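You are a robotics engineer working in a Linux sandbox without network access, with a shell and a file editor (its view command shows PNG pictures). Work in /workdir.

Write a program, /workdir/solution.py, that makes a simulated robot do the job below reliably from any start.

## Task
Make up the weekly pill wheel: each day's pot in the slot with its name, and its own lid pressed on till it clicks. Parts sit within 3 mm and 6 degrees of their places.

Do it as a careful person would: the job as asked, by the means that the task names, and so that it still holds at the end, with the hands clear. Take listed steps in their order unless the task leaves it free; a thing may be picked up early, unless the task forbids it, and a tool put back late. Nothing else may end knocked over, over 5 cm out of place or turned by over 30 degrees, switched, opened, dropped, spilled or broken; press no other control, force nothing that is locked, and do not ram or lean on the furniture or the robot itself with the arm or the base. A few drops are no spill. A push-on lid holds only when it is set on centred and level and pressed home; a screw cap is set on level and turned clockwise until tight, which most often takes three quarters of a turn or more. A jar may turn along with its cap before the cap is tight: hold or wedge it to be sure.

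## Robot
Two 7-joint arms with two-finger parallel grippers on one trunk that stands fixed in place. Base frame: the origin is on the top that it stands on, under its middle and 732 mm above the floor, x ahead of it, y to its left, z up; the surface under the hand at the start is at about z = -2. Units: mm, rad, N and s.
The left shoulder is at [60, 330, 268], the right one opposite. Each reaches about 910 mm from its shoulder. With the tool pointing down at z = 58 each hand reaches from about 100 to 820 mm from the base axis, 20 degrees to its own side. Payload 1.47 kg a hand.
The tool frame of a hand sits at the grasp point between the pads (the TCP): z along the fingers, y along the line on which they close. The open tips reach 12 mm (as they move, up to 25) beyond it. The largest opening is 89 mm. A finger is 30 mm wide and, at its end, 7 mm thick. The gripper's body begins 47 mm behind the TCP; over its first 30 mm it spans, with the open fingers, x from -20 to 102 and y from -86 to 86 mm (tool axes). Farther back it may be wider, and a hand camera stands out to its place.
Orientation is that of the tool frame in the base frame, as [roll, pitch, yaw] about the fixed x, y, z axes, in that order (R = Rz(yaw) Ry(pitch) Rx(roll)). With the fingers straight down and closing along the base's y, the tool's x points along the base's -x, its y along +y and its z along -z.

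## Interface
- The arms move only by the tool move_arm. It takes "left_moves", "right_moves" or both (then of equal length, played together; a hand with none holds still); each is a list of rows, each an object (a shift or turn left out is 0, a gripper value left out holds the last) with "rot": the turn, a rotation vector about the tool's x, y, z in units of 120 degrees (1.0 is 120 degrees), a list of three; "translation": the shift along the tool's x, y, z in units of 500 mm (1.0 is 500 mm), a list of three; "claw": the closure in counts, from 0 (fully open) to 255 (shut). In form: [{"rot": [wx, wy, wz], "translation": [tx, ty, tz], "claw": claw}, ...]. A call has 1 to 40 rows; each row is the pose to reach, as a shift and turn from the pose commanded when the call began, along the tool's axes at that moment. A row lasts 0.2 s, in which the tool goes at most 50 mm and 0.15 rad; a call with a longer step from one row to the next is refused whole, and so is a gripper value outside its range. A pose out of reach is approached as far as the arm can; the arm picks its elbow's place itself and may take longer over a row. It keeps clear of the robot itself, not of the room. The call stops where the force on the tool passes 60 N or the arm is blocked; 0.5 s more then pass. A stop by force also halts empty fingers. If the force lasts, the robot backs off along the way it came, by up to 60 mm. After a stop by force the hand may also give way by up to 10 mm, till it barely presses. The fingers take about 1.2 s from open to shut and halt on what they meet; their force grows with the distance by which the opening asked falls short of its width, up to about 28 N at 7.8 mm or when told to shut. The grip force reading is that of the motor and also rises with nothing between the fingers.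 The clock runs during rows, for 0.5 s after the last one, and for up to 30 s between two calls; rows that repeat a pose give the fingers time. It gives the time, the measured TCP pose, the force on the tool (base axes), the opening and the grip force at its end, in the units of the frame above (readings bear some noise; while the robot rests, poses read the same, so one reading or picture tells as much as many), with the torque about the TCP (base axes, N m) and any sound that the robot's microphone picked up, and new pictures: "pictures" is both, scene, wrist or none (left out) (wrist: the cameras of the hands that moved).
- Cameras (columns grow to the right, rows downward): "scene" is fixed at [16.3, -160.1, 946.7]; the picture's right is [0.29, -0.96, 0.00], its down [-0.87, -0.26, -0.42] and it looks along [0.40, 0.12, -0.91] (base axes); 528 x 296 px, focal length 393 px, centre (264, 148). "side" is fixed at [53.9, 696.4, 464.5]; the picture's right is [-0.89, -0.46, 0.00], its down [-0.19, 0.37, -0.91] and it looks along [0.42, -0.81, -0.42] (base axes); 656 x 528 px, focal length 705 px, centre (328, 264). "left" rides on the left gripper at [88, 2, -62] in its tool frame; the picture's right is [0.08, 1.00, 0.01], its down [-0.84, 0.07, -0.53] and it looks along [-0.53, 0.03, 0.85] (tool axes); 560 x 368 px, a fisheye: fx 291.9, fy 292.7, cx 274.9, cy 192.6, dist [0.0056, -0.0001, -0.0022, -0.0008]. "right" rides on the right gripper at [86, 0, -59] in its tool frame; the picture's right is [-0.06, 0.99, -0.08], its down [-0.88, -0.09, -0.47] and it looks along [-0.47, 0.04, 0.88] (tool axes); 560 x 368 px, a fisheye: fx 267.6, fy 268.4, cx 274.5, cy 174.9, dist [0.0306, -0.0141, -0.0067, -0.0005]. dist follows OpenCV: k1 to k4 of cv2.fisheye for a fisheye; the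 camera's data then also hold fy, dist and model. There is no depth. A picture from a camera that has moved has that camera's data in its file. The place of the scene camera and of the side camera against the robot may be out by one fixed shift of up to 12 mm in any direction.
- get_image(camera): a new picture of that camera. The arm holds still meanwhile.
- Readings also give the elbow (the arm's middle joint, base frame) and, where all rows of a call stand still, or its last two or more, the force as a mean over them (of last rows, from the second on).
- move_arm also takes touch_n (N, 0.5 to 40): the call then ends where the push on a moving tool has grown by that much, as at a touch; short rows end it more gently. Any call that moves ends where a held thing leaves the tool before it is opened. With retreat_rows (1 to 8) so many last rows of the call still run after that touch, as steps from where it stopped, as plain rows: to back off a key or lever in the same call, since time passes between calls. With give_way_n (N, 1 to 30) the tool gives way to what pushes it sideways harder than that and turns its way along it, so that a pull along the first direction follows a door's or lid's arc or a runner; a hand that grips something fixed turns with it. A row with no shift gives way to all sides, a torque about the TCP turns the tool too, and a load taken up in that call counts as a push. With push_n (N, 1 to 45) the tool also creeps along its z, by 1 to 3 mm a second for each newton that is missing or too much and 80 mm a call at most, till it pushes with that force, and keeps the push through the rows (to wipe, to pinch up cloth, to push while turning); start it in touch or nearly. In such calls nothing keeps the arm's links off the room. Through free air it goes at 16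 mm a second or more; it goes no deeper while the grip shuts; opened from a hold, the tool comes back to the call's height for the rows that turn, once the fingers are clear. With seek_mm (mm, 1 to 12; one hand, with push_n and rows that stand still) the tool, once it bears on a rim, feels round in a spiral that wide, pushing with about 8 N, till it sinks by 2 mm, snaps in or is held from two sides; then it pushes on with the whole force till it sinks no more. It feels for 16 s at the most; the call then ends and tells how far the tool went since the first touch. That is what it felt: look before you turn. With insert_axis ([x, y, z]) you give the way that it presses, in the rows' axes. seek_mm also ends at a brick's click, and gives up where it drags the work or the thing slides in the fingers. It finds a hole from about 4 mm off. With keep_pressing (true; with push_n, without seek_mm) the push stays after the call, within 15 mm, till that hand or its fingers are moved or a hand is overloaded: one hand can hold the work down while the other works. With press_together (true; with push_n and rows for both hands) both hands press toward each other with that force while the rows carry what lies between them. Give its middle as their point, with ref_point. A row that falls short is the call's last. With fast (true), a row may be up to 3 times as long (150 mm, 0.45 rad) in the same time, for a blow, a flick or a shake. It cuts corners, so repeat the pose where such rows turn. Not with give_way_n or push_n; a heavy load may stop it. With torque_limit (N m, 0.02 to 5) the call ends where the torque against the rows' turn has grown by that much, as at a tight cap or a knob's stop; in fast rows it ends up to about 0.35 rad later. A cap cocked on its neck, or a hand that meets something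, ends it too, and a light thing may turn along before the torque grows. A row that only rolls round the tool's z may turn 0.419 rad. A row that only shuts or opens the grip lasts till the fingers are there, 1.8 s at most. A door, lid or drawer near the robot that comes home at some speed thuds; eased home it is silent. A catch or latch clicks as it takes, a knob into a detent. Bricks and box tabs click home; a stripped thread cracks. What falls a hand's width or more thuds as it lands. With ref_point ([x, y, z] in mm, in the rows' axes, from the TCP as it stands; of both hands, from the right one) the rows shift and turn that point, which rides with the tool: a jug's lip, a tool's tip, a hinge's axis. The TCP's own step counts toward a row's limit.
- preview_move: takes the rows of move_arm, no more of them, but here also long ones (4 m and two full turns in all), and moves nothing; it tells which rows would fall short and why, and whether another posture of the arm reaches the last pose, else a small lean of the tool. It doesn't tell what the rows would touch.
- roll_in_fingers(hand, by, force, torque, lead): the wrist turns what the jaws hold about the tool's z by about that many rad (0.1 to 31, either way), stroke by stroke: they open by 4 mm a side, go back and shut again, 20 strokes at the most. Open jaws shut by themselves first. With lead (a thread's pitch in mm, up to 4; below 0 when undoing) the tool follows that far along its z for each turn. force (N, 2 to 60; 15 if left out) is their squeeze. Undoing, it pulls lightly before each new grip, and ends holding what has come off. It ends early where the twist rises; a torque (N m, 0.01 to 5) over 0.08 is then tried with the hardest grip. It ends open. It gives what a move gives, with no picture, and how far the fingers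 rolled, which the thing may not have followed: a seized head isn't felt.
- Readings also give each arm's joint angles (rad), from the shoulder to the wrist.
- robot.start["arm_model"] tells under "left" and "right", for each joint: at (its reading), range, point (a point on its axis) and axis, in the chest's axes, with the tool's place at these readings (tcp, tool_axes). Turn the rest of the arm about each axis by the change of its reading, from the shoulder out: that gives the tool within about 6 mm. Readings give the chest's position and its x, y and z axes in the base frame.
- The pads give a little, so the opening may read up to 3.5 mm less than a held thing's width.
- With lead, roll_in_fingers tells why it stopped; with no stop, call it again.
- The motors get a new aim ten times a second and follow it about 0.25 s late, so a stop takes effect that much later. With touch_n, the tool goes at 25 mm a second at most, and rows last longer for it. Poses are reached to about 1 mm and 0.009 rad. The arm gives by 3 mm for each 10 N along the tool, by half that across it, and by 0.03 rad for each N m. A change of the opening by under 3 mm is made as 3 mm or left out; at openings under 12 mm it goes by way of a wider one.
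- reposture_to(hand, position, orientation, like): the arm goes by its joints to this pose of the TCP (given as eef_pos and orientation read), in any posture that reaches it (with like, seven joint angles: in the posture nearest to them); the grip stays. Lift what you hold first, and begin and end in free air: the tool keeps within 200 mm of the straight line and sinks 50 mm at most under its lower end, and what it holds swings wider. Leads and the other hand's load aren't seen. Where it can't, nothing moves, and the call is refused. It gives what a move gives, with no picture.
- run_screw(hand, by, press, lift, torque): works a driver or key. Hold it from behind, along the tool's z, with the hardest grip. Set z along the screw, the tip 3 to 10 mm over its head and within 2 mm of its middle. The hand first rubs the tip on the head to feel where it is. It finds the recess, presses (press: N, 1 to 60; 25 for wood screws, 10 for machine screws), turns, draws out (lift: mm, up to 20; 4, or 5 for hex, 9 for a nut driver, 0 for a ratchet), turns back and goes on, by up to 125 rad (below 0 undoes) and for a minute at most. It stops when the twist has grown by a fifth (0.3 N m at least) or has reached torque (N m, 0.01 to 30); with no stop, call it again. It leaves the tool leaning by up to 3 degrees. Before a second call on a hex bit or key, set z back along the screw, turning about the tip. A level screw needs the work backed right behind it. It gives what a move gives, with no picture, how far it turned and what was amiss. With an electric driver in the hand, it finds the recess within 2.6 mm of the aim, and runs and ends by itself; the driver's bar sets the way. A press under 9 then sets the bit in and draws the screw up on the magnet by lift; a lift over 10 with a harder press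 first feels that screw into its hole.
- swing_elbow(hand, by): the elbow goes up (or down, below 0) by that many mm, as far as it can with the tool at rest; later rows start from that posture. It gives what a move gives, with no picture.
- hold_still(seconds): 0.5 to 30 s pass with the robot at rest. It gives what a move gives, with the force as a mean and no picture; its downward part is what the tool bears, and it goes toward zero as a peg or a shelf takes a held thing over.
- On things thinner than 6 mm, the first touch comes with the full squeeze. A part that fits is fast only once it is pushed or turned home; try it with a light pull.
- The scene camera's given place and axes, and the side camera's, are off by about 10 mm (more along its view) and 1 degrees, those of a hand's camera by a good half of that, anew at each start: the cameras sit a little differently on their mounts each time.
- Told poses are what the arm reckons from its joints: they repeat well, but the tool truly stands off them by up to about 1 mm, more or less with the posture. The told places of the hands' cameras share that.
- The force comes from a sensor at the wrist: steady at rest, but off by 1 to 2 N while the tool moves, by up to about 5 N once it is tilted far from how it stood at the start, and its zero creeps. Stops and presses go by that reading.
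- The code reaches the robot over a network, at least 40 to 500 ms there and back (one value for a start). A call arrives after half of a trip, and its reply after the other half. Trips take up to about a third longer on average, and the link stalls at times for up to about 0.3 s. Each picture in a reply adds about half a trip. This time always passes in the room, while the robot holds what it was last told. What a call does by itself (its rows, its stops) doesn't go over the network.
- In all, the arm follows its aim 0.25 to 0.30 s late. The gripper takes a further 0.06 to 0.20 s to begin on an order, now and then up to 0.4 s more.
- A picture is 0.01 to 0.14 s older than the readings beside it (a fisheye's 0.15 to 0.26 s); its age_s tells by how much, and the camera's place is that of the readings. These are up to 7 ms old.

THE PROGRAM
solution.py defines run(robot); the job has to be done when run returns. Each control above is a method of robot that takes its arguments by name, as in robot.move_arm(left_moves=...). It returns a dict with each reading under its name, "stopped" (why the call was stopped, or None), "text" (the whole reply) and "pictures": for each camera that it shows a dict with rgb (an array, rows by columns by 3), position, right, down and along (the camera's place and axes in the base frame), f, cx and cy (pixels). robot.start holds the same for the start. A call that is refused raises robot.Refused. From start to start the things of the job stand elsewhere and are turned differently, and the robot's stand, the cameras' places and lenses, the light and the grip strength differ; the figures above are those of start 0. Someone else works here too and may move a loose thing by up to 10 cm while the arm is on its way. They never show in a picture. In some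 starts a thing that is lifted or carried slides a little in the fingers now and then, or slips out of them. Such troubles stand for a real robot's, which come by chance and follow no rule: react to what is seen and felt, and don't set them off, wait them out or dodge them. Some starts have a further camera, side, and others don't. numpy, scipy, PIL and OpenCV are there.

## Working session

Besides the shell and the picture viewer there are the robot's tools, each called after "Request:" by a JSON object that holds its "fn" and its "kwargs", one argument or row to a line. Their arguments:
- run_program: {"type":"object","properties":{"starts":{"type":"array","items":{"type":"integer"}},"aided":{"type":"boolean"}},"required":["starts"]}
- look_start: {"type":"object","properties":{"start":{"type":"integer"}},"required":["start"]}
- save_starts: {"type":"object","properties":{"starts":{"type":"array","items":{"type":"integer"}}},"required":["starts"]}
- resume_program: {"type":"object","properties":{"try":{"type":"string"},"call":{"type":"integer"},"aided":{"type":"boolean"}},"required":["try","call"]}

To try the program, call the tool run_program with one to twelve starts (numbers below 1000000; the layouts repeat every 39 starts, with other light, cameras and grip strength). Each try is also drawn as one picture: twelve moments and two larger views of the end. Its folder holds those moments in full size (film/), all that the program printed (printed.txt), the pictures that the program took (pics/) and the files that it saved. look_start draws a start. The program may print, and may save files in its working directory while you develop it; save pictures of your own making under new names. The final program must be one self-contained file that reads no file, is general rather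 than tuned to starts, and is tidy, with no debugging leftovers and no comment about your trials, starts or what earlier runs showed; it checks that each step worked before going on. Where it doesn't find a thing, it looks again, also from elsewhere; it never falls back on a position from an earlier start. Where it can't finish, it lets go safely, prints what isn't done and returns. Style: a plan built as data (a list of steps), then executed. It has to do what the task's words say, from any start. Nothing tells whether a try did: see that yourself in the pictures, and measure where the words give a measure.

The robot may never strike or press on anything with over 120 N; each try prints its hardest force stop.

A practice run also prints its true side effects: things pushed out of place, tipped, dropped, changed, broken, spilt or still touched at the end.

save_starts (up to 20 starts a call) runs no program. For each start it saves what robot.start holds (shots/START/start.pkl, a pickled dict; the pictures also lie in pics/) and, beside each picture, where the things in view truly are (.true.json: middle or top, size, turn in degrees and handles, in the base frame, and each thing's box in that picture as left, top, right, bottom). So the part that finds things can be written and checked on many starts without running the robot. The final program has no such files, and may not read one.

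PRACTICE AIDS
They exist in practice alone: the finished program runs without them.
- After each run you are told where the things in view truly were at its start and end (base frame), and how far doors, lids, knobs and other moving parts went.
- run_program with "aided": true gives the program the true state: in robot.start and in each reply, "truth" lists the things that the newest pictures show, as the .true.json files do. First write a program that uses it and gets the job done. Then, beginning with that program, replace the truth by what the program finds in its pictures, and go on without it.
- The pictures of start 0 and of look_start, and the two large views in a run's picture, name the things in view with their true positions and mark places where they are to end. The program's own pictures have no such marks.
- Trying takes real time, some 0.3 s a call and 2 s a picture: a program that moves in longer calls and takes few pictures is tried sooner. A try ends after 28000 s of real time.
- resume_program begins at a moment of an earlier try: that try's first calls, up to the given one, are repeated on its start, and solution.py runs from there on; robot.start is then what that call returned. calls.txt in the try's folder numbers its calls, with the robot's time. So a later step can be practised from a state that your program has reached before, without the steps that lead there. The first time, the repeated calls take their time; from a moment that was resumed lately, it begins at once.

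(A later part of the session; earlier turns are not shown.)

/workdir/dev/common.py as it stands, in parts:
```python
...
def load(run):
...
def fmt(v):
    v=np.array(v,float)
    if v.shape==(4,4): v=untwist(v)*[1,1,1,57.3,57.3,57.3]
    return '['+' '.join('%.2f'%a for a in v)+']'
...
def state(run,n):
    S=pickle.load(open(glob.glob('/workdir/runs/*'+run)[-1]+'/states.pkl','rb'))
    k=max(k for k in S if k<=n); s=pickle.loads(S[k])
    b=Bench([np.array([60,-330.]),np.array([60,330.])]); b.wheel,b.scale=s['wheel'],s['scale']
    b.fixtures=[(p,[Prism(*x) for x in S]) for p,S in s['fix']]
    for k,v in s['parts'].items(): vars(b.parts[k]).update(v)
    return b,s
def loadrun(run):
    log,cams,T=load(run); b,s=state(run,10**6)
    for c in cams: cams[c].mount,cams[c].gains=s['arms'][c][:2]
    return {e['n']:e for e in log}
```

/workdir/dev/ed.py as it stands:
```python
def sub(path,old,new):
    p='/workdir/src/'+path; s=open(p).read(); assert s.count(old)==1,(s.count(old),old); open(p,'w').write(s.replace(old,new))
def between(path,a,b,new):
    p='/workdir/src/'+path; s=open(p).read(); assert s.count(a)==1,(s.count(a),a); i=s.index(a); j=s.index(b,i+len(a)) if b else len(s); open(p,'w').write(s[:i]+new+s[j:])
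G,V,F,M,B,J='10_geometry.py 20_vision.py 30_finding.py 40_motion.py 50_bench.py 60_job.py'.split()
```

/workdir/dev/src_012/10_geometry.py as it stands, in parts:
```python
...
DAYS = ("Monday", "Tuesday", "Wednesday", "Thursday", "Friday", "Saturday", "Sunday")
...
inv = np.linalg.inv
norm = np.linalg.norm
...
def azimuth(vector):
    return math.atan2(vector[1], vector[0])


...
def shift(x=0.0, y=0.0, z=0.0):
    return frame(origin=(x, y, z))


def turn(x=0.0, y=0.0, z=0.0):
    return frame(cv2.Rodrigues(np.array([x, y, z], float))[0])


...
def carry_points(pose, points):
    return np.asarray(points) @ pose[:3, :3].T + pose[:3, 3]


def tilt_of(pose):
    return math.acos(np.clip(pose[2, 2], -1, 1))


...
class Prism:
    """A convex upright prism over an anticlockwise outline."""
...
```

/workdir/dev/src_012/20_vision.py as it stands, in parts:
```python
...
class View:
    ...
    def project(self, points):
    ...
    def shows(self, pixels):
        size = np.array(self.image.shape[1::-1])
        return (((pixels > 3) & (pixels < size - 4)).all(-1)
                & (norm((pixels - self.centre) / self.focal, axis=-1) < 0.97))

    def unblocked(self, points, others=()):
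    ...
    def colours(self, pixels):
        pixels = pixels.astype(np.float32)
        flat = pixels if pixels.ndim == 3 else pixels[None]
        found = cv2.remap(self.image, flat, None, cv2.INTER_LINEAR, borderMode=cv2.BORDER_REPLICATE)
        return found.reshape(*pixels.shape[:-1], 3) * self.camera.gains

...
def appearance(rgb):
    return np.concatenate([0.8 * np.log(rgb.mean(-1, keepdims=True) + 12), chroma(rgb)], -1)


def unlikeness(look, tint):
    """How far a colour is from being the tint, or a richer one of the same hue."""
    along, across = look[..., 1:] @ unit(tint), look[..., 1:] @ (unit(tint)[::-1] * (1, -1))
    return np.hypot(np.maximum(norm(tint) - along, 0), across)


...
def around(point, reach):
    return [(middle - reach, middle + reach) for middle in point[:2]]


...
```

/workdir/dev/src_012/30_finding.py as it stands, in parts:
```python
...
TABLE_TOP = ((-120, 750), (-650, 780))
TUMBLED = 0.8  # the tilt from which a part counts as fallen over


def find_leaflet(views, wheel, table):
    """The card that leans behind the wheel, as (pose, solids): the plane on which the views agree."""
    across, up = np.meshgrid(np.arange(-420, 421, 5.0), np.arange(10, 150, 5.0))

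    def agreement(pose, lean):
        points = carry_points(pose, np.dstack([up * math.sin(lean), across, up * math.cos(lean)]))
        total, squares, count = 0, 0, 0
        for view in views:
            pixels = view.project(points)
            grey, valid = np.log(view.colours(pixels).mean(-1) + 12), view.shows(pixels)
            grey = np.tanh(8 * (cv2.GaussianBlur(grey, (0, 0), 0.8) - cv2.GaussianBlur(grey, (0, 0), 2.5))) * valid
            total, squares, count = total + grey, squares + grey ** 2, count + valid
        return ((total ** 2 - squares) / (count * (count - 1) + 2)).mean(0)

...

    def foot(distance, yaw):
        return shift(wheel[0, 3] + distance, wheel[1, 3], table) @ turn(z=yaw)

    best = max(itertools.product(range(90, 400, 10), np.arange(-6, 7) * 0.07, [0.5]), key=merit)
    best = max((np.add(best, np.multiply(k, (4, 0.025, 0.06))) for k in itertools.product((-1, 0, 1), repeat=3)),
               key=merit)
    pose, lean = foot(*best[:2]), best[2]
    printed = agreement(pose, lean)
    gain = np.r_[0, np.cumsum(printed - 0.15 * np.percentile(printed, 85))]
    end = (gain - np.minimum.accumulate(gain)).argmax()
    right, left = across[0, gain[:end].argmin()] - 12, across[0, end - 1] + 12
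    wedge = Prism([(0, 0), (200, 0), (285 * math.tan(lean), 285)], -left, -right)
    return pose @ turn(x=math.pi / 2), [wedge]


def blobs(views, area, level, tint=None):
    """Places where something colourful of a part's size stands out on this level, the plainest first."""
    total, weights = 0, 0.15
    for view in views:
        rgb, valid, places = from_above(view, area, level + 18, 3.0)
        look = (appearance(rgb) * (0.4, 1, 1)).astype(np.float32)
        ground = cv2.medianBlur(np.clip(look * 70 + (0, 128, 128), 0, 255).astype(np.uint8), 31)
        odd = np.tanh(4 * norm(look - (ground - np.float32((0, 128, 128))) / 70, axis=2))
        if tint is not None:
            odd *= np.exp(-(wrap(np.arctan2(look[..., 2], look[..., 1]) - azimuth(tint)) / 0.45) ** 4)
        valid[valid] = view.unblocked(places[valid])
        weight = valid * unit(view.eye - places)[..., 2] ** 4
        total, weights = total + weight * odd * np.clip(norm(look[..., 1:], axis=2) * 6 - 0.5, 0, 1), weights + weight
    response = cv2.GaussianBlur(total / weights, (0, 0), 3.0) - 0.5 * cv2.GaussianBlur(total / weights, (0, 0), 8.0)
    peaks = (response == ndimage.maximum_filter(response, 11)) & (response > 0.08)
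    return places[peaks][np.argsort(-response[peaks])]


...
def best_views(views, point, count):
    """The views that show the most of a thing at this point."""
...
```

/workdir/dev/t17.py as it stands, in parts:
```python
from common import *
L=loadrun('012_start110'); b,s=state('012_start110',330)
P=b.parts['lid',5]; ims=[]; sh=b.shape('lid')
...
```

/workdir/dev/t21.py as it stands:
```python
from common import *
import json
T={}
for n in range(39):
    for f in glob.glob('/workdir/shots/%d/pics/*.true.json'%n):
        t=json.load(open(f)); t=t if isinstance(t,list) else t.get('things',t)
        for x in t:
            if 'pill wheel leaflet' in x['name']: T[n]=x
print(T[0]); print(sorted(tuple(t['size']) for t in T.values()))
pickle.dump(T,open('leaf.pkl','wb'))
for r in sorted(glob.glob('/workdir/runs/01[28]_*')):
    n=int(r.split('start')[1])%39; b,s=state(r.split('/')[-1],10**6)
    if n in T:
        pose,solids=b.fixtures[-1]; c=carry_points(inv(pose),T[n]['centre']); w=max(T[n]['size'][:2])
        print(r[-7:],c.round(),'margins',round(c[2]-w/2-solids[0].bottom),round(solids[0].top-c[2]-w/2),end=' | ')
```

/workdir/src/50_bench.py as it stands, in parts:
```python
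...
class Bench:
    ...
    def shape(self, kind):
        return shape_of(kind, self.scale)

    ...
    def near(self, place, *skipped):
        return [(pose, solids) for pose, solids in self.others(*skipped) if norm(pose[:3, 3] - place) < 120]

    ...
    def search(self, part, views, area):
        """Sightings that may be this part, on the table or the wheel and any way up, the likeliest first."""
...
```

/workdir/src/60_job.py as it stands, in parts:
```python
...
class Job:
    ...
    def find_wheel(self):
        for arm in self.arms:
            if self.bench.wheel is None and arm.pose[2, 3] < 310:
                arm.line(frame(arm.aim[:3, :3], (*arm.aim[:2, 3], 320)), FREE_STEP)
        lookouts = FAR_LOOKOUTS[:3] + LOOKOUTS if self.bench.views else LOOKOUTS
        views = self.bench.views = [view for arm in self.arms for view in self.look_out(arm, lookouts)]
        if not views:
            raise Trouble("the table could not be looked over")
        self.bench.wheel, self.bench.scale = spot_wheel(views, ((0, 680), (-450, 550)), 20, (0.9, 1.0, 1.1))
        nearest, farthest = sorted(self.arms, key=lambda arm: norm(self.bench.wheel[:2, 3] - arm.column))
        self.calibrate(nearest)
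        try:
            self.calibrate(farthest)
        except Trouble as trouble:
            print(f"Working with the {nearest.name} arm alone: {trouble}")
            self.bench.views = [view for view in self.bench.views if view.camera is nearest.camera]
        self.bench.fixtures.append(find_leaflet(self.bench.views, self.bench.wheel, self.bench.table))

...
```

```bash
cd /workdir/dev; sed -i 's/print(T\[0\])/print(len(T),list(T.values())[0])/' t21.py; OMP_NUM_THREADS=1 python3 t21.py
```

```text
18 {'name': 'pill wheel leaflet', 'centre': [553.0, 5.0, 120.0], 'size': [412.0, 189.0, 260.0], 'yaw': -98.0, 'tilt': 0, 'foot_top_z': [-10.0, 250.0], 'box': [25, 140, 320, 359]}
[(389.0, 179.0, 246.0), (390.0, 179.0, 246.0), (390.0, 179.0, 247.0), (391.0, 179.0, 247.0), (391.0, 179.0, 247.0), (392.0, 180.0, 248.0), (402.0, 184.0, 254.0), (403.0, 185.0, 255.0), (410.0, 188.0, 259.0), (412.0, 189.0, 260.0), (421.0, 193.0, 266.0), (423.0, 194.0, 267.0), (427.0, 196.0, 270.0), (432.0, 198.0, 273.0), (437.0, 200.0, 276.0), (439.0, 201.0, 277.0), (439.0, 201.0, 277.0), (439.0, 201.0, 277.0)]
tart105 [102. 138. -20.] margins 23 27 | tart110 [ 98. 126.  -2.] margins 29 32 | start92 [101. 138.   2.] margins 25 22 | start93 [ 89. 123.  50.] margins 22 28 | start97 [100. 134. -52.] margins 27 25 | tart102 [ 95. 133.  61.] margins 28 30 | tart107 [ 91. 123.  64.] margins 26 23 | tart113 [ 94. 129. -10.] margins 22 32 | tart114 [ 95. 124. -46.] margins 31 28 | 
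```

```bash
cd /workdir/dev && cat > e6.py <<'E'
from ed import *
between(F,'    printed = agreement(pose, lean)','def blobs','''    printed, (width, depth, height) = agreement(pose, lean), np.multiply(LEAFLET_SIZE, scale)
    printed = np.minimum(printed, np.percentile(printed, 70))
    middle = across[0, ndimage.uniform_filter1d(printed, round(width / 10) * 2 + 5, mode="constant").argmax()]
    wedge = Prism([(0, 0), (depth, 0), (height * math.tan(lean), height)], -width / 2 - 8, width / 2 + 8)
    return pose @ shift(y=middle) @ turn(x=math.pi / 2), [wedge]


''')
sub(F,'def find_leaflet(views, wheel, table):','def find_leaflet(views, wheel, table, scale):')
sub(F,'TUMBLED = 0.8','LEAFLET_SIZE = (412, 200, 275)\nTUMBLED = 0.8')
sub(J,'self.bench.fixtures.append(find_leaflet(self.bench.views, self.bench.wheel, self.bench.table))','self.bench.fixtures.append(find_leaflet(self.bench.views, self.bench.wheel, self.bench.table, self.bench.scale))')
E
python3 e6.py; cat > t22.py <<'E'
from common import *
T=pickle.load(open('leaf.pkl','rb')); ims=[]
for r in sorted(glob.glob('/workdir/runs/01[128]_*')):
    n=int(r.split('start')[1])%39; r=r.split('/')[-1]
    if n not in T and n!=34: continue
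    b,s=state(r,10**6); L=loadrun(r)
    last=min(int(l.split()[0]) for l in open('/workdir/runs/'+r+'/trace.txt') if '===== find the pots' in l)
    V=[e['view'] for k,e in L.items() if 'view' in e and 2<k<=last]
    pose,solids=find_leaflet(V,b.wheel,b.table,b.scale)
    if n==34: print(fmt(pose)); continue
    c=carry_points(inv(pose),T[n]['centre']); w=max(T[n]['size'][:2])
    print(r[-7:],c.round(),round(w/b.scale),'margins',round(c[2]-w/2-solids[0].bottom),round(solids[0].top-c[2]-w/2),'yaw',round(57.3*azimuth(pose[:,0])-90-T[n]['yaw'],1))
E
OMP_NUM_THREADS=1 python3 t22.py
```

```text
start80 [ 92. 123.  -2.] 419 margins 3 7 yaw -0.0
start81 [ 96. 128.  -8.] 421 margins -4 12 yaw 0.4
start84 [108. 139.   8.] 417 margins 14 -3 yaw 0.0
start86 [ 92. 123.  -9.] 419 margins -4 13 yaw -0.0
start94 [ 89. 122. -13.] 379 margins 12 38 yaw 0.0
tart105 [103. 138.  -9.] 416 margins -4 15 yaw -0.0
tart110 [ 94. 127.  -2.] 393 margins 16 20 yaw 0.6
start92 [101. 137.   1.] 471 margins -19 -20 yaw -0.4
start93 [ 92. 124.   5.] 418 margins 10 0 yaw -0.6
start97 [ 99. 134.  -1.] 419 margins 3 6 yaw -0.0
tart102 [ 95. 133.  -9.] 425 margins -7 11 yaw -0.0
tart107 [ 91. 123.  19.] 362 margins 54 16 yaw 0.6
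[554.86 31.74 0.68 89.65 -9.45 -9.45]
tart113 [ 93. 130. -20.] 434 margins -22 17 yaw -0.0
tart114 [ 89. 122.  12.] 369 margins 43 18 yaw -0.5
```

```bash
cd /workdir && grep -E "search|PRINT|grasp|set down" runs/018_start112/trace.txt | awk '($1<330) || ($1>700 && $1<780)' | sed 's/np.float64//g; s/the Monday pot//g; s/Trying to seat//' | grep -v "\[\]" | cut -c1-130
```

```text
81 155 PRINT  :  is out of reach
87 162  search  2 [('426 407 7 172', (0.39))]
110 186  search  5 [('425 55 62 23', (0.43)), ('-85 -39 38 4', (0.33)), ('422 27 55 4', (0.33))]
118 204  search  2 [('369 97 52 20', (0.32))]
139 229  search  5 [('622 362 31 1', (0.73))]
141 234 PRINT  :  is out of reach
147 240  search  2 [('426 406 8 173', (0.37))]
170 264  search  5 [('424 55 61 23', (0.42))]
178 283  search  2 [('337 136 46 81', (0.44)), ('422 36 50 4', (0.35)), ('369 98 54 8', (0.34))]
181 290  grasp right ('body', 1, 0, (-0.6)) False [337.35 135.78 46.44] tilt 81
183 296 PRINT  :  is not where it was seen
192 310  search  2 [('416 53 56 13', (0.36))]
198 321  search  2 [('419 36 55 7', (0.34)), ('368 97 53 10', (0.32))]
215 344  search  5 [('424 55 61 22', (0.41)), ('354 81 46 89', (0.34)), ('356 108 33 120', (0.34))]
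223 362  search  2 [('361 115 40 98', (0.44)), ('422 36 49 4', (0.39))]
224 362  grasp left ('body', 1, 0, (0.3)) False [361.09 115.23 40.13] tilt 98
231 379 PRINT  : the fingers did not get hold of 
255 410  search  5 [('425 55 62 23', (0.42)), ('-87 -36 36 4', (0.32))]
263 428  search  2 [('345 142 40 83', (0.45)), ('422 36 50 4', (0.37)), ('369 98 53 15', (0.32))]
264 428  grasp left ('body', -1, 0, (-0.44999999999999996)) False [344.91 141.61 40.31] tilt 83
266 438 PRINT  :  is not where it was seen
273 449  search  2 [('418 53 56 11', (0.36))]
279 461  search  2 [('421 36 49 2', (0.38)), ('368 97 51 18', (0.31))]
296 482  search  5 [('425 57 55 23', (0.41)), ('356 108 33 119', (0.33)), ('422 27 55 4', (0.33)), ('-90 -33 35 3', (0.31))]
304 502  search  2 [('422 37 49 5', (0.36)), ('354 128 53 9', (0.35)), ('369 98 53 13', (0.32))]
325 530  search  5 [('622 361 31 0', (0.76))]
327 535 PRINT  :  is out of reach
328 535  grasp right ('wall', 1, 0, 0) True [353.80 -225.91 38.02] tilt 0
709 1197  search  5 [('622 362 31 0', (0.74))]
735 1229  search  8 [('617 358 37 2', (0.66))]
761 1260  search  8 [('365 93 30 174', (0.56))]
767 1279  search  2 [('366 98 30 175', (0.32))]
768 1279  grasp left ('corners', -1, 0, (0.8999999999999999)) False [366.36 97.61 30.33] tilt 175
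775 1301 PRINT  : the arm was stopped: stopped in row 5 (left hand): the held thing left the tool; the commanded pose is now the m
```

```bash
cd /workdir/dev && cat > e7.py <<'E'
from ed import *
between(F,'    printed, (width, depth, height) =','def blobs','''    printed, marks = agreement(pose, lean)[7:].mean(0), across[0]
    gain, width = np.cumsum(printed - 0.15 * np.percentile(printed, 85)), marks - marks[:, None]
    spans = np.where(abs(width - LEAFLET_WIDTH) < 60, gain - gain[:, None], -math.inf)
    right, left = marks[list(np.unravel_index(spans.argmax(), spans.shape))]
    return pose @ turn(x=math.pi / 2), [Prism([(0, 0), (200, 0), (285 * math.tan(lean), 285)], -left, -right - 5)]


''')
sub(F,'def find_leaflet(views, wheel, table, scale):','def find_leaflet(views, wheel, table):')
sub(F,'LEAFLET_SIZE = (412, 200, 275)\n','LEAFLET_WIDTH = 435\n')
sub(F,'return ((total ** 2 - squares) / (count * (count - 1) + 2)).mean(0)','return (total ** 2 - squares) / (count * (count - 1) + 2)')
sub(J,', self.bench.table, self.bench.scale))',', self.bench.table))')
E
python3 e7.py; sed -i 's/b.table,b.scale)/b.table)/; s/T\[n\]\[.yaw.\],1))/T[n]["yaw"],1),end=" | ")/; s/c.round(),round(w\/b.scale),//' t22.py; OMP_NUM_THREADS=1 python3 t22.py &
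cat > t23.py <<'E'
from common import *
import re
def fill(V,sh,pose,tint,others):
    c=sh.solids[0].corners.mean(0); P=carry_points(pose,c+(sh.points-c)*.85); out=[]
    for v in best_views(V,pose[:3,3],4):
        px=v.project(P); ok=v.shows(px)&v.unblocked(P,others)
        out+=list((unlikeness(appearance(v.colours(px)),tint)<0.4*norm(tint))[ok])
    return np.mean(out)
res=[]
for run,lim in (('018_start112',(87,93,118,178,192,198,223,263,767)),('016_start100',(95,101,197,211,366)),('013_start99',(189,212,218,241)),('012_start110',(329,392)),('012_start98',(94,112)),('014_start99',(177,189,420)),('012_start95',(81,))):
    L=loadrun(run)
    for l in open('/workdir/runs/'+run+'/trace.txt'):
        m=re.match(r'(\d+) \d+  search the (\w+) (\w+) 2 ',l)
        if m and int(m.group(1)) in lim:
            n=int(m.group(1)); b,s=state(run,n); P=b.parts[m.group(3),DAYS.index(m.group(2))]; P.pose=None
            V=[L[k]['view'] for k in sorted(k for k in L if k<=n)[-2:]]
            for pl in re.findall(r"'(-?\d+) (-?\d+) ",l)[:3]:
                pl=np.r_[np.array(pl,float),0]
                for seen in b.search(P,V,around(pl,70)):
                    if norm(seen.pose[:2,3]-pl[:2])<15: print(run[-5:],n,P,seen.pose[:3,3].round(),round(57.3*tilt_of(seen.pose)),'%.2f fill %.2f'%(seen.support,fill(V,b.shape(P.kind),seen.pose,P.tint,b.near(seen.pose[:3,3]))),flush=True)
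E
OMP_NUM_THREADS=1 python3 t23.py > t23.out; wait; echo; cat t23.out
```

```text
start80 margins -3 11 yaw -0.0 | start81 margins 11 12 yaw 0.4 | start84 margins 14 17 yaw 0.0 | start86 margins 11 18 yaw -0.0 | start94 margins 11 23 yaw 0.0 | tart105 margins -4 15 yaw -0.0 | tart110 margins 17 20 yaw 0.6 | start92 margins 12 11 yaw -0.4 | start93 margins 11 20 yaw -0.6 | start97 margins 15 8 yaw -0.0 | tart102 margins 16 23 yaw -0.0 | tart107 margins 14 11 yaw 0.6 | [562.15 65.97 0.68 89.65 -9.45 -9.45]
tart113 margins -5 25 yaw -0.0 | tart114 margins 17 18 yaw -0.5 | 
rt112 178 the Monday pot [339. 137.  47.] 81 0.41 fill 0.47
rt112 178 the Monday pot [421.  36.  52.] 15 0.31 fill 0.00
rt112 178 the Monday pot [369.  98.  54.] 13 0.34 fill 0.00
rt112 192 the Monday pot [417.  52.  55.] 12 0.36 fill 0.00
rt112 198 the Monday pot [421.  36.  49.] 2 0.39 fill 0.00
rt112 198 the Monday pot [368.  97.  53.] 10 0.33 fill 0.00
rt112 223 the Monday pot [426.  43.  51.] 19 0.33 fill 0.00
rt112 263 the Monday pot [340. 137.  48.] 80 0.38 fill 0.45
rt112 263 the Monday pot [420.  36.  56.] 7 0.30 fill 0.00
rt112 263 the Monday pot [369.  97.  54.] 12 0.33 fill 0.00
rt100 95 the Monday lid [ 386. -256.   13.] 138 0.56 fill 1.00
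rt100 101 the Monday lid [ 387. -256.   13.] 137 0.57 fill 1.00
rt100 197 the Tuesday lid [ 441. -148.   13.] 138 0.55 fill 1.00
rt100 211 the Tuesday lid [ 441. -148.   14.] 138 0.51 fill 1.00
rt100 366 the Friday lid [ 398. -121.   16.] 112 0.53 fill 1.00
art99 189 the Monday pot [ 480. -185.   28.] 2 0.59 fill 0.77
art99 189 the Monday pot [295. -55.  34.] 102 0.35 fill 0.34
art99 212 the Tuesday pot [302. 100.   1.] 178 0.55 fill 0.87
art99 212 the Tuesday pot [380. -16.  79.] 3 0.43 fill 0.06
art99 212 the Tuesday pot [386. -46.  51.] 13 0.40 fill 0.08
art99 218 the Tuesday pot [301. 100.   3.] 178 0.57 fill 0.84
art99 241 the Tuesday pot [317. -95.  74.] 23 0.30 fill 0.34
rt110 329 the Saturday lid [211. -75.   7.] 1 0.37 fill 0.79
rt110 392 the Saturday lid [218. 177.  22.] 15 0.31 fill 0.71
art98 94 the Monday pot [415. 338.  21.] 87 0.60 fill 1.00
art98 112 the Monday pot [476. 383.  16.] 90 0.61 fill 1.00
art99 177 the Wednesday lid [ 167. -230.   10.] 139 0.37 fill 1.00
art99 189 the Wednesday lid [ 167. -229.   10.] 137 0.46 fill 1.00
art99 420 the Sunday lid [ 510. -225.   14.] 14 0.44 fill 1.00
art95 81 the Sunday lid [ 279. -305.    2.] 17 0.50 fill 1.00
```

```bash
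cd /workdir && wc -l src/*.py && cat src/50_bench.py
```

```text
  226 src/10_geometry.py
  277 src/20_vision.py
  152 src/30_finding.py
  183 src/40_motion.py
  176 src/50_bench.py
  616 src/60_job.py
 1630 total
# --------------------------------------------------------------------------------- what lies where

SLIGHT_DOUBT = (1, 1, 1, 0.02, 0.02, 0.02)


@dataclass(eq=False)
class Part:
    """A pot or lid. pose is where it lies loose, None if it is lost; home means seated or clicked on."""
    kind: str
    day: int
    tint: np.ndarray
    pose: np.ndarray = None
    last_place: np.ndarray = None
    home: bool = False
    sought: list = field(default_factory=list)  # places where it seemed to lie since it was last held
    tried: list = field(default_factory=list)  # grasps tried since it was last held
    balked: list = field(default_factory=list)  # grasps that have not got it into its place

    def __str__(self):
        return f"the {DAYS[self.day]} {self.kind}"

    def lose(self, pose):
        self.pose, self.last_place, self.home = None, pose[:3, 3].copy(), False


def hue_gap(first, second):
    return abs(wrap(azimuth(first) - azimuth(second)))


def tint_misfit(first, second):
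    return (hue_gap(first, second) / 0.14) ** 2 + (math.log(norm(first) / norm(second) + 1e-3) / 0.3) ** 2


def distinct(sightings):
    """The best sighting at each place, the best of all first."""
    kept = []
    for seen in sorted(sightings, key=lambda seen: -seen.support):
        if all(norm((other.pose - seen.pose)[:2, 3]) > 26 for other in kept):
            kept.append(seen)
    return kept


class Bench:
    """The robot's picture of the table."""

    def __init__(self, columns):
        self.parts = {(kind, day): Part(kind, day, chroma(DAY_RGB[day])) for kind in ("pot", "lid") for day in range(7)}
        self.wheel, self.scale, self.views = None, 1.0, []
        self.fixtures = [(shift(*place), [self.drum(55, -20, 400)]) for place in ((0, 0), *columns)]

    @staticmethod
    def drum(radius, bottom, top):
        return Prism([(radius * math.cos(a), radius * math.sin(a)) for a in np.arange(14) * SECTOR / 2], bottom, top)

    @property
    def table(self):
        return self.wheel[2, 3] - DISC_HEIGHT * self.scale

    def shape(self, kind):
        return shape_of(kind, self.scale)

    def seat(self, day):
        """Where the day's pot, and likewise its lid, belongs."""
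        return self.wheel @ turn(z=-day * SECTOR) @ shift(SLOT_MIDDLE * self.scale, 0, POT_HEIGHT * self.scale)

    def others(self, *skipped):
        return [(self.seat(part.day) if part.home else part.pose, self.shape(part.kind).solids)
                for part in self.parts.values() if part not in skipped and (part.home or part.pose is not None)]

    def obstacles(self, *skipped):
        if self.wheel is None:
            return self.fixtures
        wheel = [self.drum(DISC_RADIUS * self.scale, -50, 0), self.drum(72 * self.scale, 0, FRAME_HEIGHT * self.scale)]
        table = shift(z=self.table), [box(-2000, 2000, -2000, 2000, -500, 0)]
        return [*self.fixtures, (self.wheel, wheel), table, *self.others(*skipped)]

    def levels(self):
        """The heights at which a loose part can lie, each with its range of distances from the wheel's middle."""
        floor, rim = self.wheel[2, 3], DISC_RADIUS * self.scale
        yield self.table, rim + 4, math.inf
        yield floor, 0, rim + 4
        if any(part.home for part in self.parts.values()):
            yield floor + (POT_HEIGHT - 3) * self.scale, 0, RIM_OUTER * self.scale + 8

    def places(self, views, area, level, inner, outer, tint=None):
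        return [place for place in blobs(views, area, level, tint) if inner <= norm(place[:2] - self.wheel[:2, 3]) < outer
                and clearance([shift(*place)], np.zeros((1, 4)), self.fixtures)[0] > -8]

    def near(self, place, *skipped):
        return [(pose, solids) for pose, solids in self.others(*skipped) if norm(pose[:3, 3] - place) < 120]

    def fit(self, part, guess, doubt, views, pivot=np.eye(4), held=()):
        """Fits the part's shape near guess; what has another day's colour gets no support."""
        shape, near = self.shape(part.kind), [*held, *self.near(guess[:3, 3], part, self.parts["pot", part.day])]
        fit = fit_shape(shape, guess, doubt, views, part.tint, pivot, near)
        if hue_gap(tint_at(views, carry_points(fit.pose, shape.skin), near), part.tint) > 0.6:
            fit.support = 0.0
        return fit

    def find_parts(self):
        """Notes where the parts stand on the table, telling the days apart by their colours."""
        sightings = []
        for place in self.places(self.views, TABLE_TOP, *next(self.levels()))[:45]:
            if not any(seen.support > 0.5 and norm(seen.pose[:2, 3] - place[:2]) < 22 for seen in sightings):
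                seen = sight_part(self.views, place, self.table, self.scale, {"pot": [np.eye(4)], "lid": [np.eye(4)]})
                if seen and seen.support > 0.4:
                    sightings.append(seen)
        sightings, parts = distinct(sightings), list(self.parts.values())
        costs = np.full((len(parts), len(sightings) + len(parts)), 22.0)
        for (row, part), (column, seen) in itertools.product(enumerate(parts), enumerate(sightings)):
            doubt = 100 * max(0.0, 0.52 - seen.support) + 100 * (seen.kind != part.kind)
            costs[row, column] = tint_misfit(seen.tint, part.tint) + doubt
        for row, column in zip(*linear_sum_assignment(costs)):
            if column < len(sightings):
                parts[row].pose, parts[row].tint = sightings[column].pose, sightings[column].tint

    def search(self, part, views, area):
        """Sightings that may be this part, on the table or the wheel and any way up, the likeliest first."""
        sightings = []
        label = carry_points(self.seat(part.day), (((LABEL_INNER + LABEL_OUTER) / 2 - SLOT_MIDDLE) * self.scale, 0, 0))
        for level, inner, outer in self.levels():
            places = self.places(views, area, level, inner, outer, part.tint)
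            loose = [other.pose[:2, 3] for other in self.parts.values() if other.pose is not None and not other.home]
            for place in [place for place in places if all(norm(place[:2] - other) > 16 for other in loose)][:6]:
                for stances, doubt in (([np.eye(4)], 0), (tumbled_stances(part.kind), 0.08)):
                    seen = sight_part(views, place, level, self.scale, {part.kind: stances}, part.tint, self.near(place))
                    if seen and not self.is_another(part, seen, views):
                        seen.support -= doubt + 0.2 * (norm(seen.pose[:2, 3] - label[:2]) < 14)
                        sightings.append(seen)
                        if seen.support > 0.6:
                            return [seen]
        return distinct(seen for seen in sightings if seen.support > 0.3)

    def is_another(self, part, seen, views):
        """Whether the sighting is better explained by its colour, or by a part that is or may be there."""
        for other in self.parts.values():
            pose = self.seat(other.day) if other.home else other.pose
            there = pose is not None and norm((pose - seen.pose)[:2, 3]) < 24 and abs(pose - seen.pose)[2, 3] < 30
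            if other.day != part.day and (there or pose is None and other.kind == part.kind):
                if hue_gap(seen.tint, other.tint) < hue_gap(seen.tint, part.tint):
                    return True
            elif there and self.fit(other, pose, SLIGHT_DOUBT, views).support > seen.support:
                return True
        return hue_gap(seen.tint, part.tint) > 0.4

    def track_wheel(self, views, held=()):
        """Updates the wheel's pose, also if it has been moved; tells how far it went, or None if it is not seen."""
        def fit_at(guess, doubt):
            contents = [(guess @ inv(self.wheel) @ self.seat(part.day), self.shape(part.kind).solids)
                        for part in self.parts.values() if part.home]
            return fit_shape(self.shape("wheel"), guess, doubt, views, others=[*contents, *held])

        fit = fit_at(self.wheel, (2, 2, 0.6, 0.002, 0.002, 0.025))
        if fit.support < 0.55:
            filled = tuple(day for day in range(7) if self.parts["pot", day].home)
            guess, _ = spot_wheel(views, around(self.wheel[:3, 3], 240), self.wheel[2, 3], [self.scale], filled)
            fit = max(fit, fit_at(guess, (4, 4, 0.6, 0.002, 0.002, 0.05)), key=lambda fit: fit.support)
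        if fit.support < 0.42 or fit.count < 40:
            return None
        moved = norm((fit.pose - self.wheel)[:2] @ (60, 0, 0, 1))
        self.wheel = levelled(fit.pose)
        return moved

    def free_spots(self, part):
        """Places near the wheel where the part can be set down, the barest and roomiest first."""
        spots, patch = [], np.array([*itertools.product(range(-28, 29, 4), range(-28, 29, 4), (0,))])
        obstacles = [entry for entry in self.obstacles(part) if entry[1][0].bottom > -100]
        for radius, angle in itertools.product((150, 185, 220), np.arange(24) * math.pi / 12):
            spot = np.r_[self.wheel[:2, 3] + radius * np.array([math.cos(angle), math.sin(angle)]), self.table]
            room = clearance([shift(*spot)], np.array([(0, 0, 12, 0)]), obstacles)[0]
            if spot[0] > 120 and room > 42:
                looks = [appearance(view.colours(view.project(spot + patch))) for view in best_views(self.views, spot, 3)]
                spots.append((np.median([norm(look.std(0)) for look in looks] or [1]) - min(room, 80) / 400, *spot))
        return [np.array(spot[1:]) for spot in sorted(spots)]
```

```bash
cd /workdir && cat dev/t23.py && cat dev/common.py && cat dev/ed.py
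```

```text
from common import *
import re
def fill(V,sh,pose,tint,others):
    c=sh.solids[0].corners.mean(0); P=carry_points(pose,c+(sh.points-c)*.85); out=[]
    for v in best_views(V,pose[:3,3],4):
        px=v.project(P); ok=v.shows(px)&v.unblocked(P,others)
        out+=list((unlikeness(appearance(v.colours(px)),tint)<0.4*norm(tint))[ok])
    return np.mean(out)
res=[]
for run,lim in (('018_start112',(87,93,118,178,192,198,223,263,767)),('016_start100',(95,101,197,211,366)),('013_start99',(189,212,218,241)),('012_start110',(329,392)),('012_start98',(94,112)),('014_start99',(177,189,420)),('012_start95',(81,))):
    L=loadrun(run)
    for l in open('/workdir/runs/'+run+'/trace.txt'):
        m=re.match(r'(\d+) \d+  search the (\w+) (\w+) 2 ',l)
        if m and int(m.group(1)) in lim:
            n=int(m.group(1)); b,s=state(run,n); P=b.parts[m.group(3),DAYS.index(m.group(2))]; P.pose=None
            V=[L[k]['view'] for k in sorted(k for k in L if k<=n)[-2:]]
            for pl in re.findall(r"'(-?\d+) (-?\d+) ",l)[:3]:
                pl=np.r_[np.array(pl,float),0]
                for seen in b.search(P,V,around(pl,70)):
                    if norm(seen.pose[:2,3]-pl[:2])<15: print(run[-5:],n,P,seen.pose[:3,3].round(),round(57.3*tilt_of(seen.pose)),'%.2f fill %.2f'%(seen.support,fill(V,b.shape(P.kind),seen.pose,P.tint,b.near(seen.pose[:3,3]))),flush=True)
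import sys,pickle,glob,time
sys.path.insert(0,'/workdir')
from mont import mont
for f in sorted(glob.glob('/workdir/src/[1-9]*.py')): exec(compile(open(f).read(),f,'exec'))
def draw(view,items,s=3,crop=None,half=60):
    im=cv2.resize(np.clip(view.image,0,255).astype(np.uint8)[...,::-1],None,fx=s,fy=s,interpolation=cv2.INTER_CUBIC)
    for it in items:
        shape,pose=it[:2]; col=it[2] if len(it)>2 else (0,255,0)
        eye=carry_points(inv(pose),view.eye); vis=np.ones(len(shape.points),bool)
        for so in shape.solids: vis&=~so.hides(shape.points,eye,-0.05)
        for u in (view.project(carry_points(pose,shape.points[vis]))+.5)*s-.5: cv2.circle(im,tuple(np.round(u*8).astype(int)),6,col,-1,cv2.LINE_AA,3)
    if crop is not None:
        u=view.project(np.array(crop,float))*s
        im=cv2.getRectSubPix(im,(int(2*half*s),int(2*half*s)),(float(u[0]),float(u[1])))
    return im
def load(run):
    log=pickle.load(open(glob.glob('/workdir/runs/*'+run)[-1]+'/log.pkl','rb')); cams={'left':Camera(),'right':Camera()}; T={}
    for e in log:
        e['pic']['rgb']=cv2.imdecode(e['pic']['rgb'],1); c=e['cam']
        if c in cams:
            l=e['last']; e['tool']=frame(Rotation.from_euler('xyz',l[c+'_orientation']).as_matrix(),l[c+'_eef_pos'])
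            e['view']=View(e['pic'],cams[c],[(e['tool'],finger_solids(l[c+'_grip_width']))])
        for t in e['truth'] or []: T.setdefault(t['name'],t)
    return log,cams,T
def fmt(v):
    v=np.array(v,float)
    if v.shape==(4,4): v=untwist(v)*[1,1,1,57.3,57.3,57.3]
    return '['+' '.join('%.2f'%a for a in v)+']'
def loadcal(n):
    log,cams,T=load('start%d'%n); R=pickle.load(open('/workdir/dev/cal%d.pkl'%n,'rb'))
    for c in R: cams[c].mount,cams[c].gains=R[c][:2]
    W=list(R.values())[-1][2]; s=float(np.mean([r[3] for r in R.values()]))
    return [e for e in log if e['cam'] in R],T,W,s
def tpose(t,kind,s): return shift(*t['centre'])@turn(z=math.radians(t['yaw']-90))@shift(z=(16 if kind=='pot' else -5)*s)

def state(run,n):
    S=pickle.load(open(glob.glob('/workdir/runs/*'+run)[-1]+'/states.pkl','rb'))
    k=max(k for k in S if k<=n); s=pickle.loads(S[k])
    b=Bench([np.array([60,-330.]),np.array([60,330.])]); b.wheel,b.scale=s['wheel'],s['scale']
    b.fixtures=[(p,[Prism(*x) for x in S]) for p,S in s['fix']]
    for k,v in s['parts'].items(): vars(b.parts[k]).update(v)
    return b,s
def loadrun(run):
    log,cams,T=load(run); b,s=state(run,10**6)
    for c in cams: cams[c].mount,cams[c].gains=s['arms'][c][:2]
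    return {e['n']:e for e in log}
def sub(path,old,new):
    p='/workdir/src/'+path; s=open(p).read(); assert s.count(old)==1,(s.count(old),old); open(p,'w').write(s.replace(old,new))
def between(path,a,b,new):
    p='/workdir/src/'+path; s=open(p).read(); assert s.count(a)==1,(s.count(a),a); i=s.index(a); j=s.index(b,i+len(a)) if b else len(s); open(p,'w').write(s[:i]+new+s[j:])
G,V,F,M,B,J='10_geometry.py 20_vision.py 30_finding.py 40_motion.py 50_bench.py 60_job.py'.split()
```

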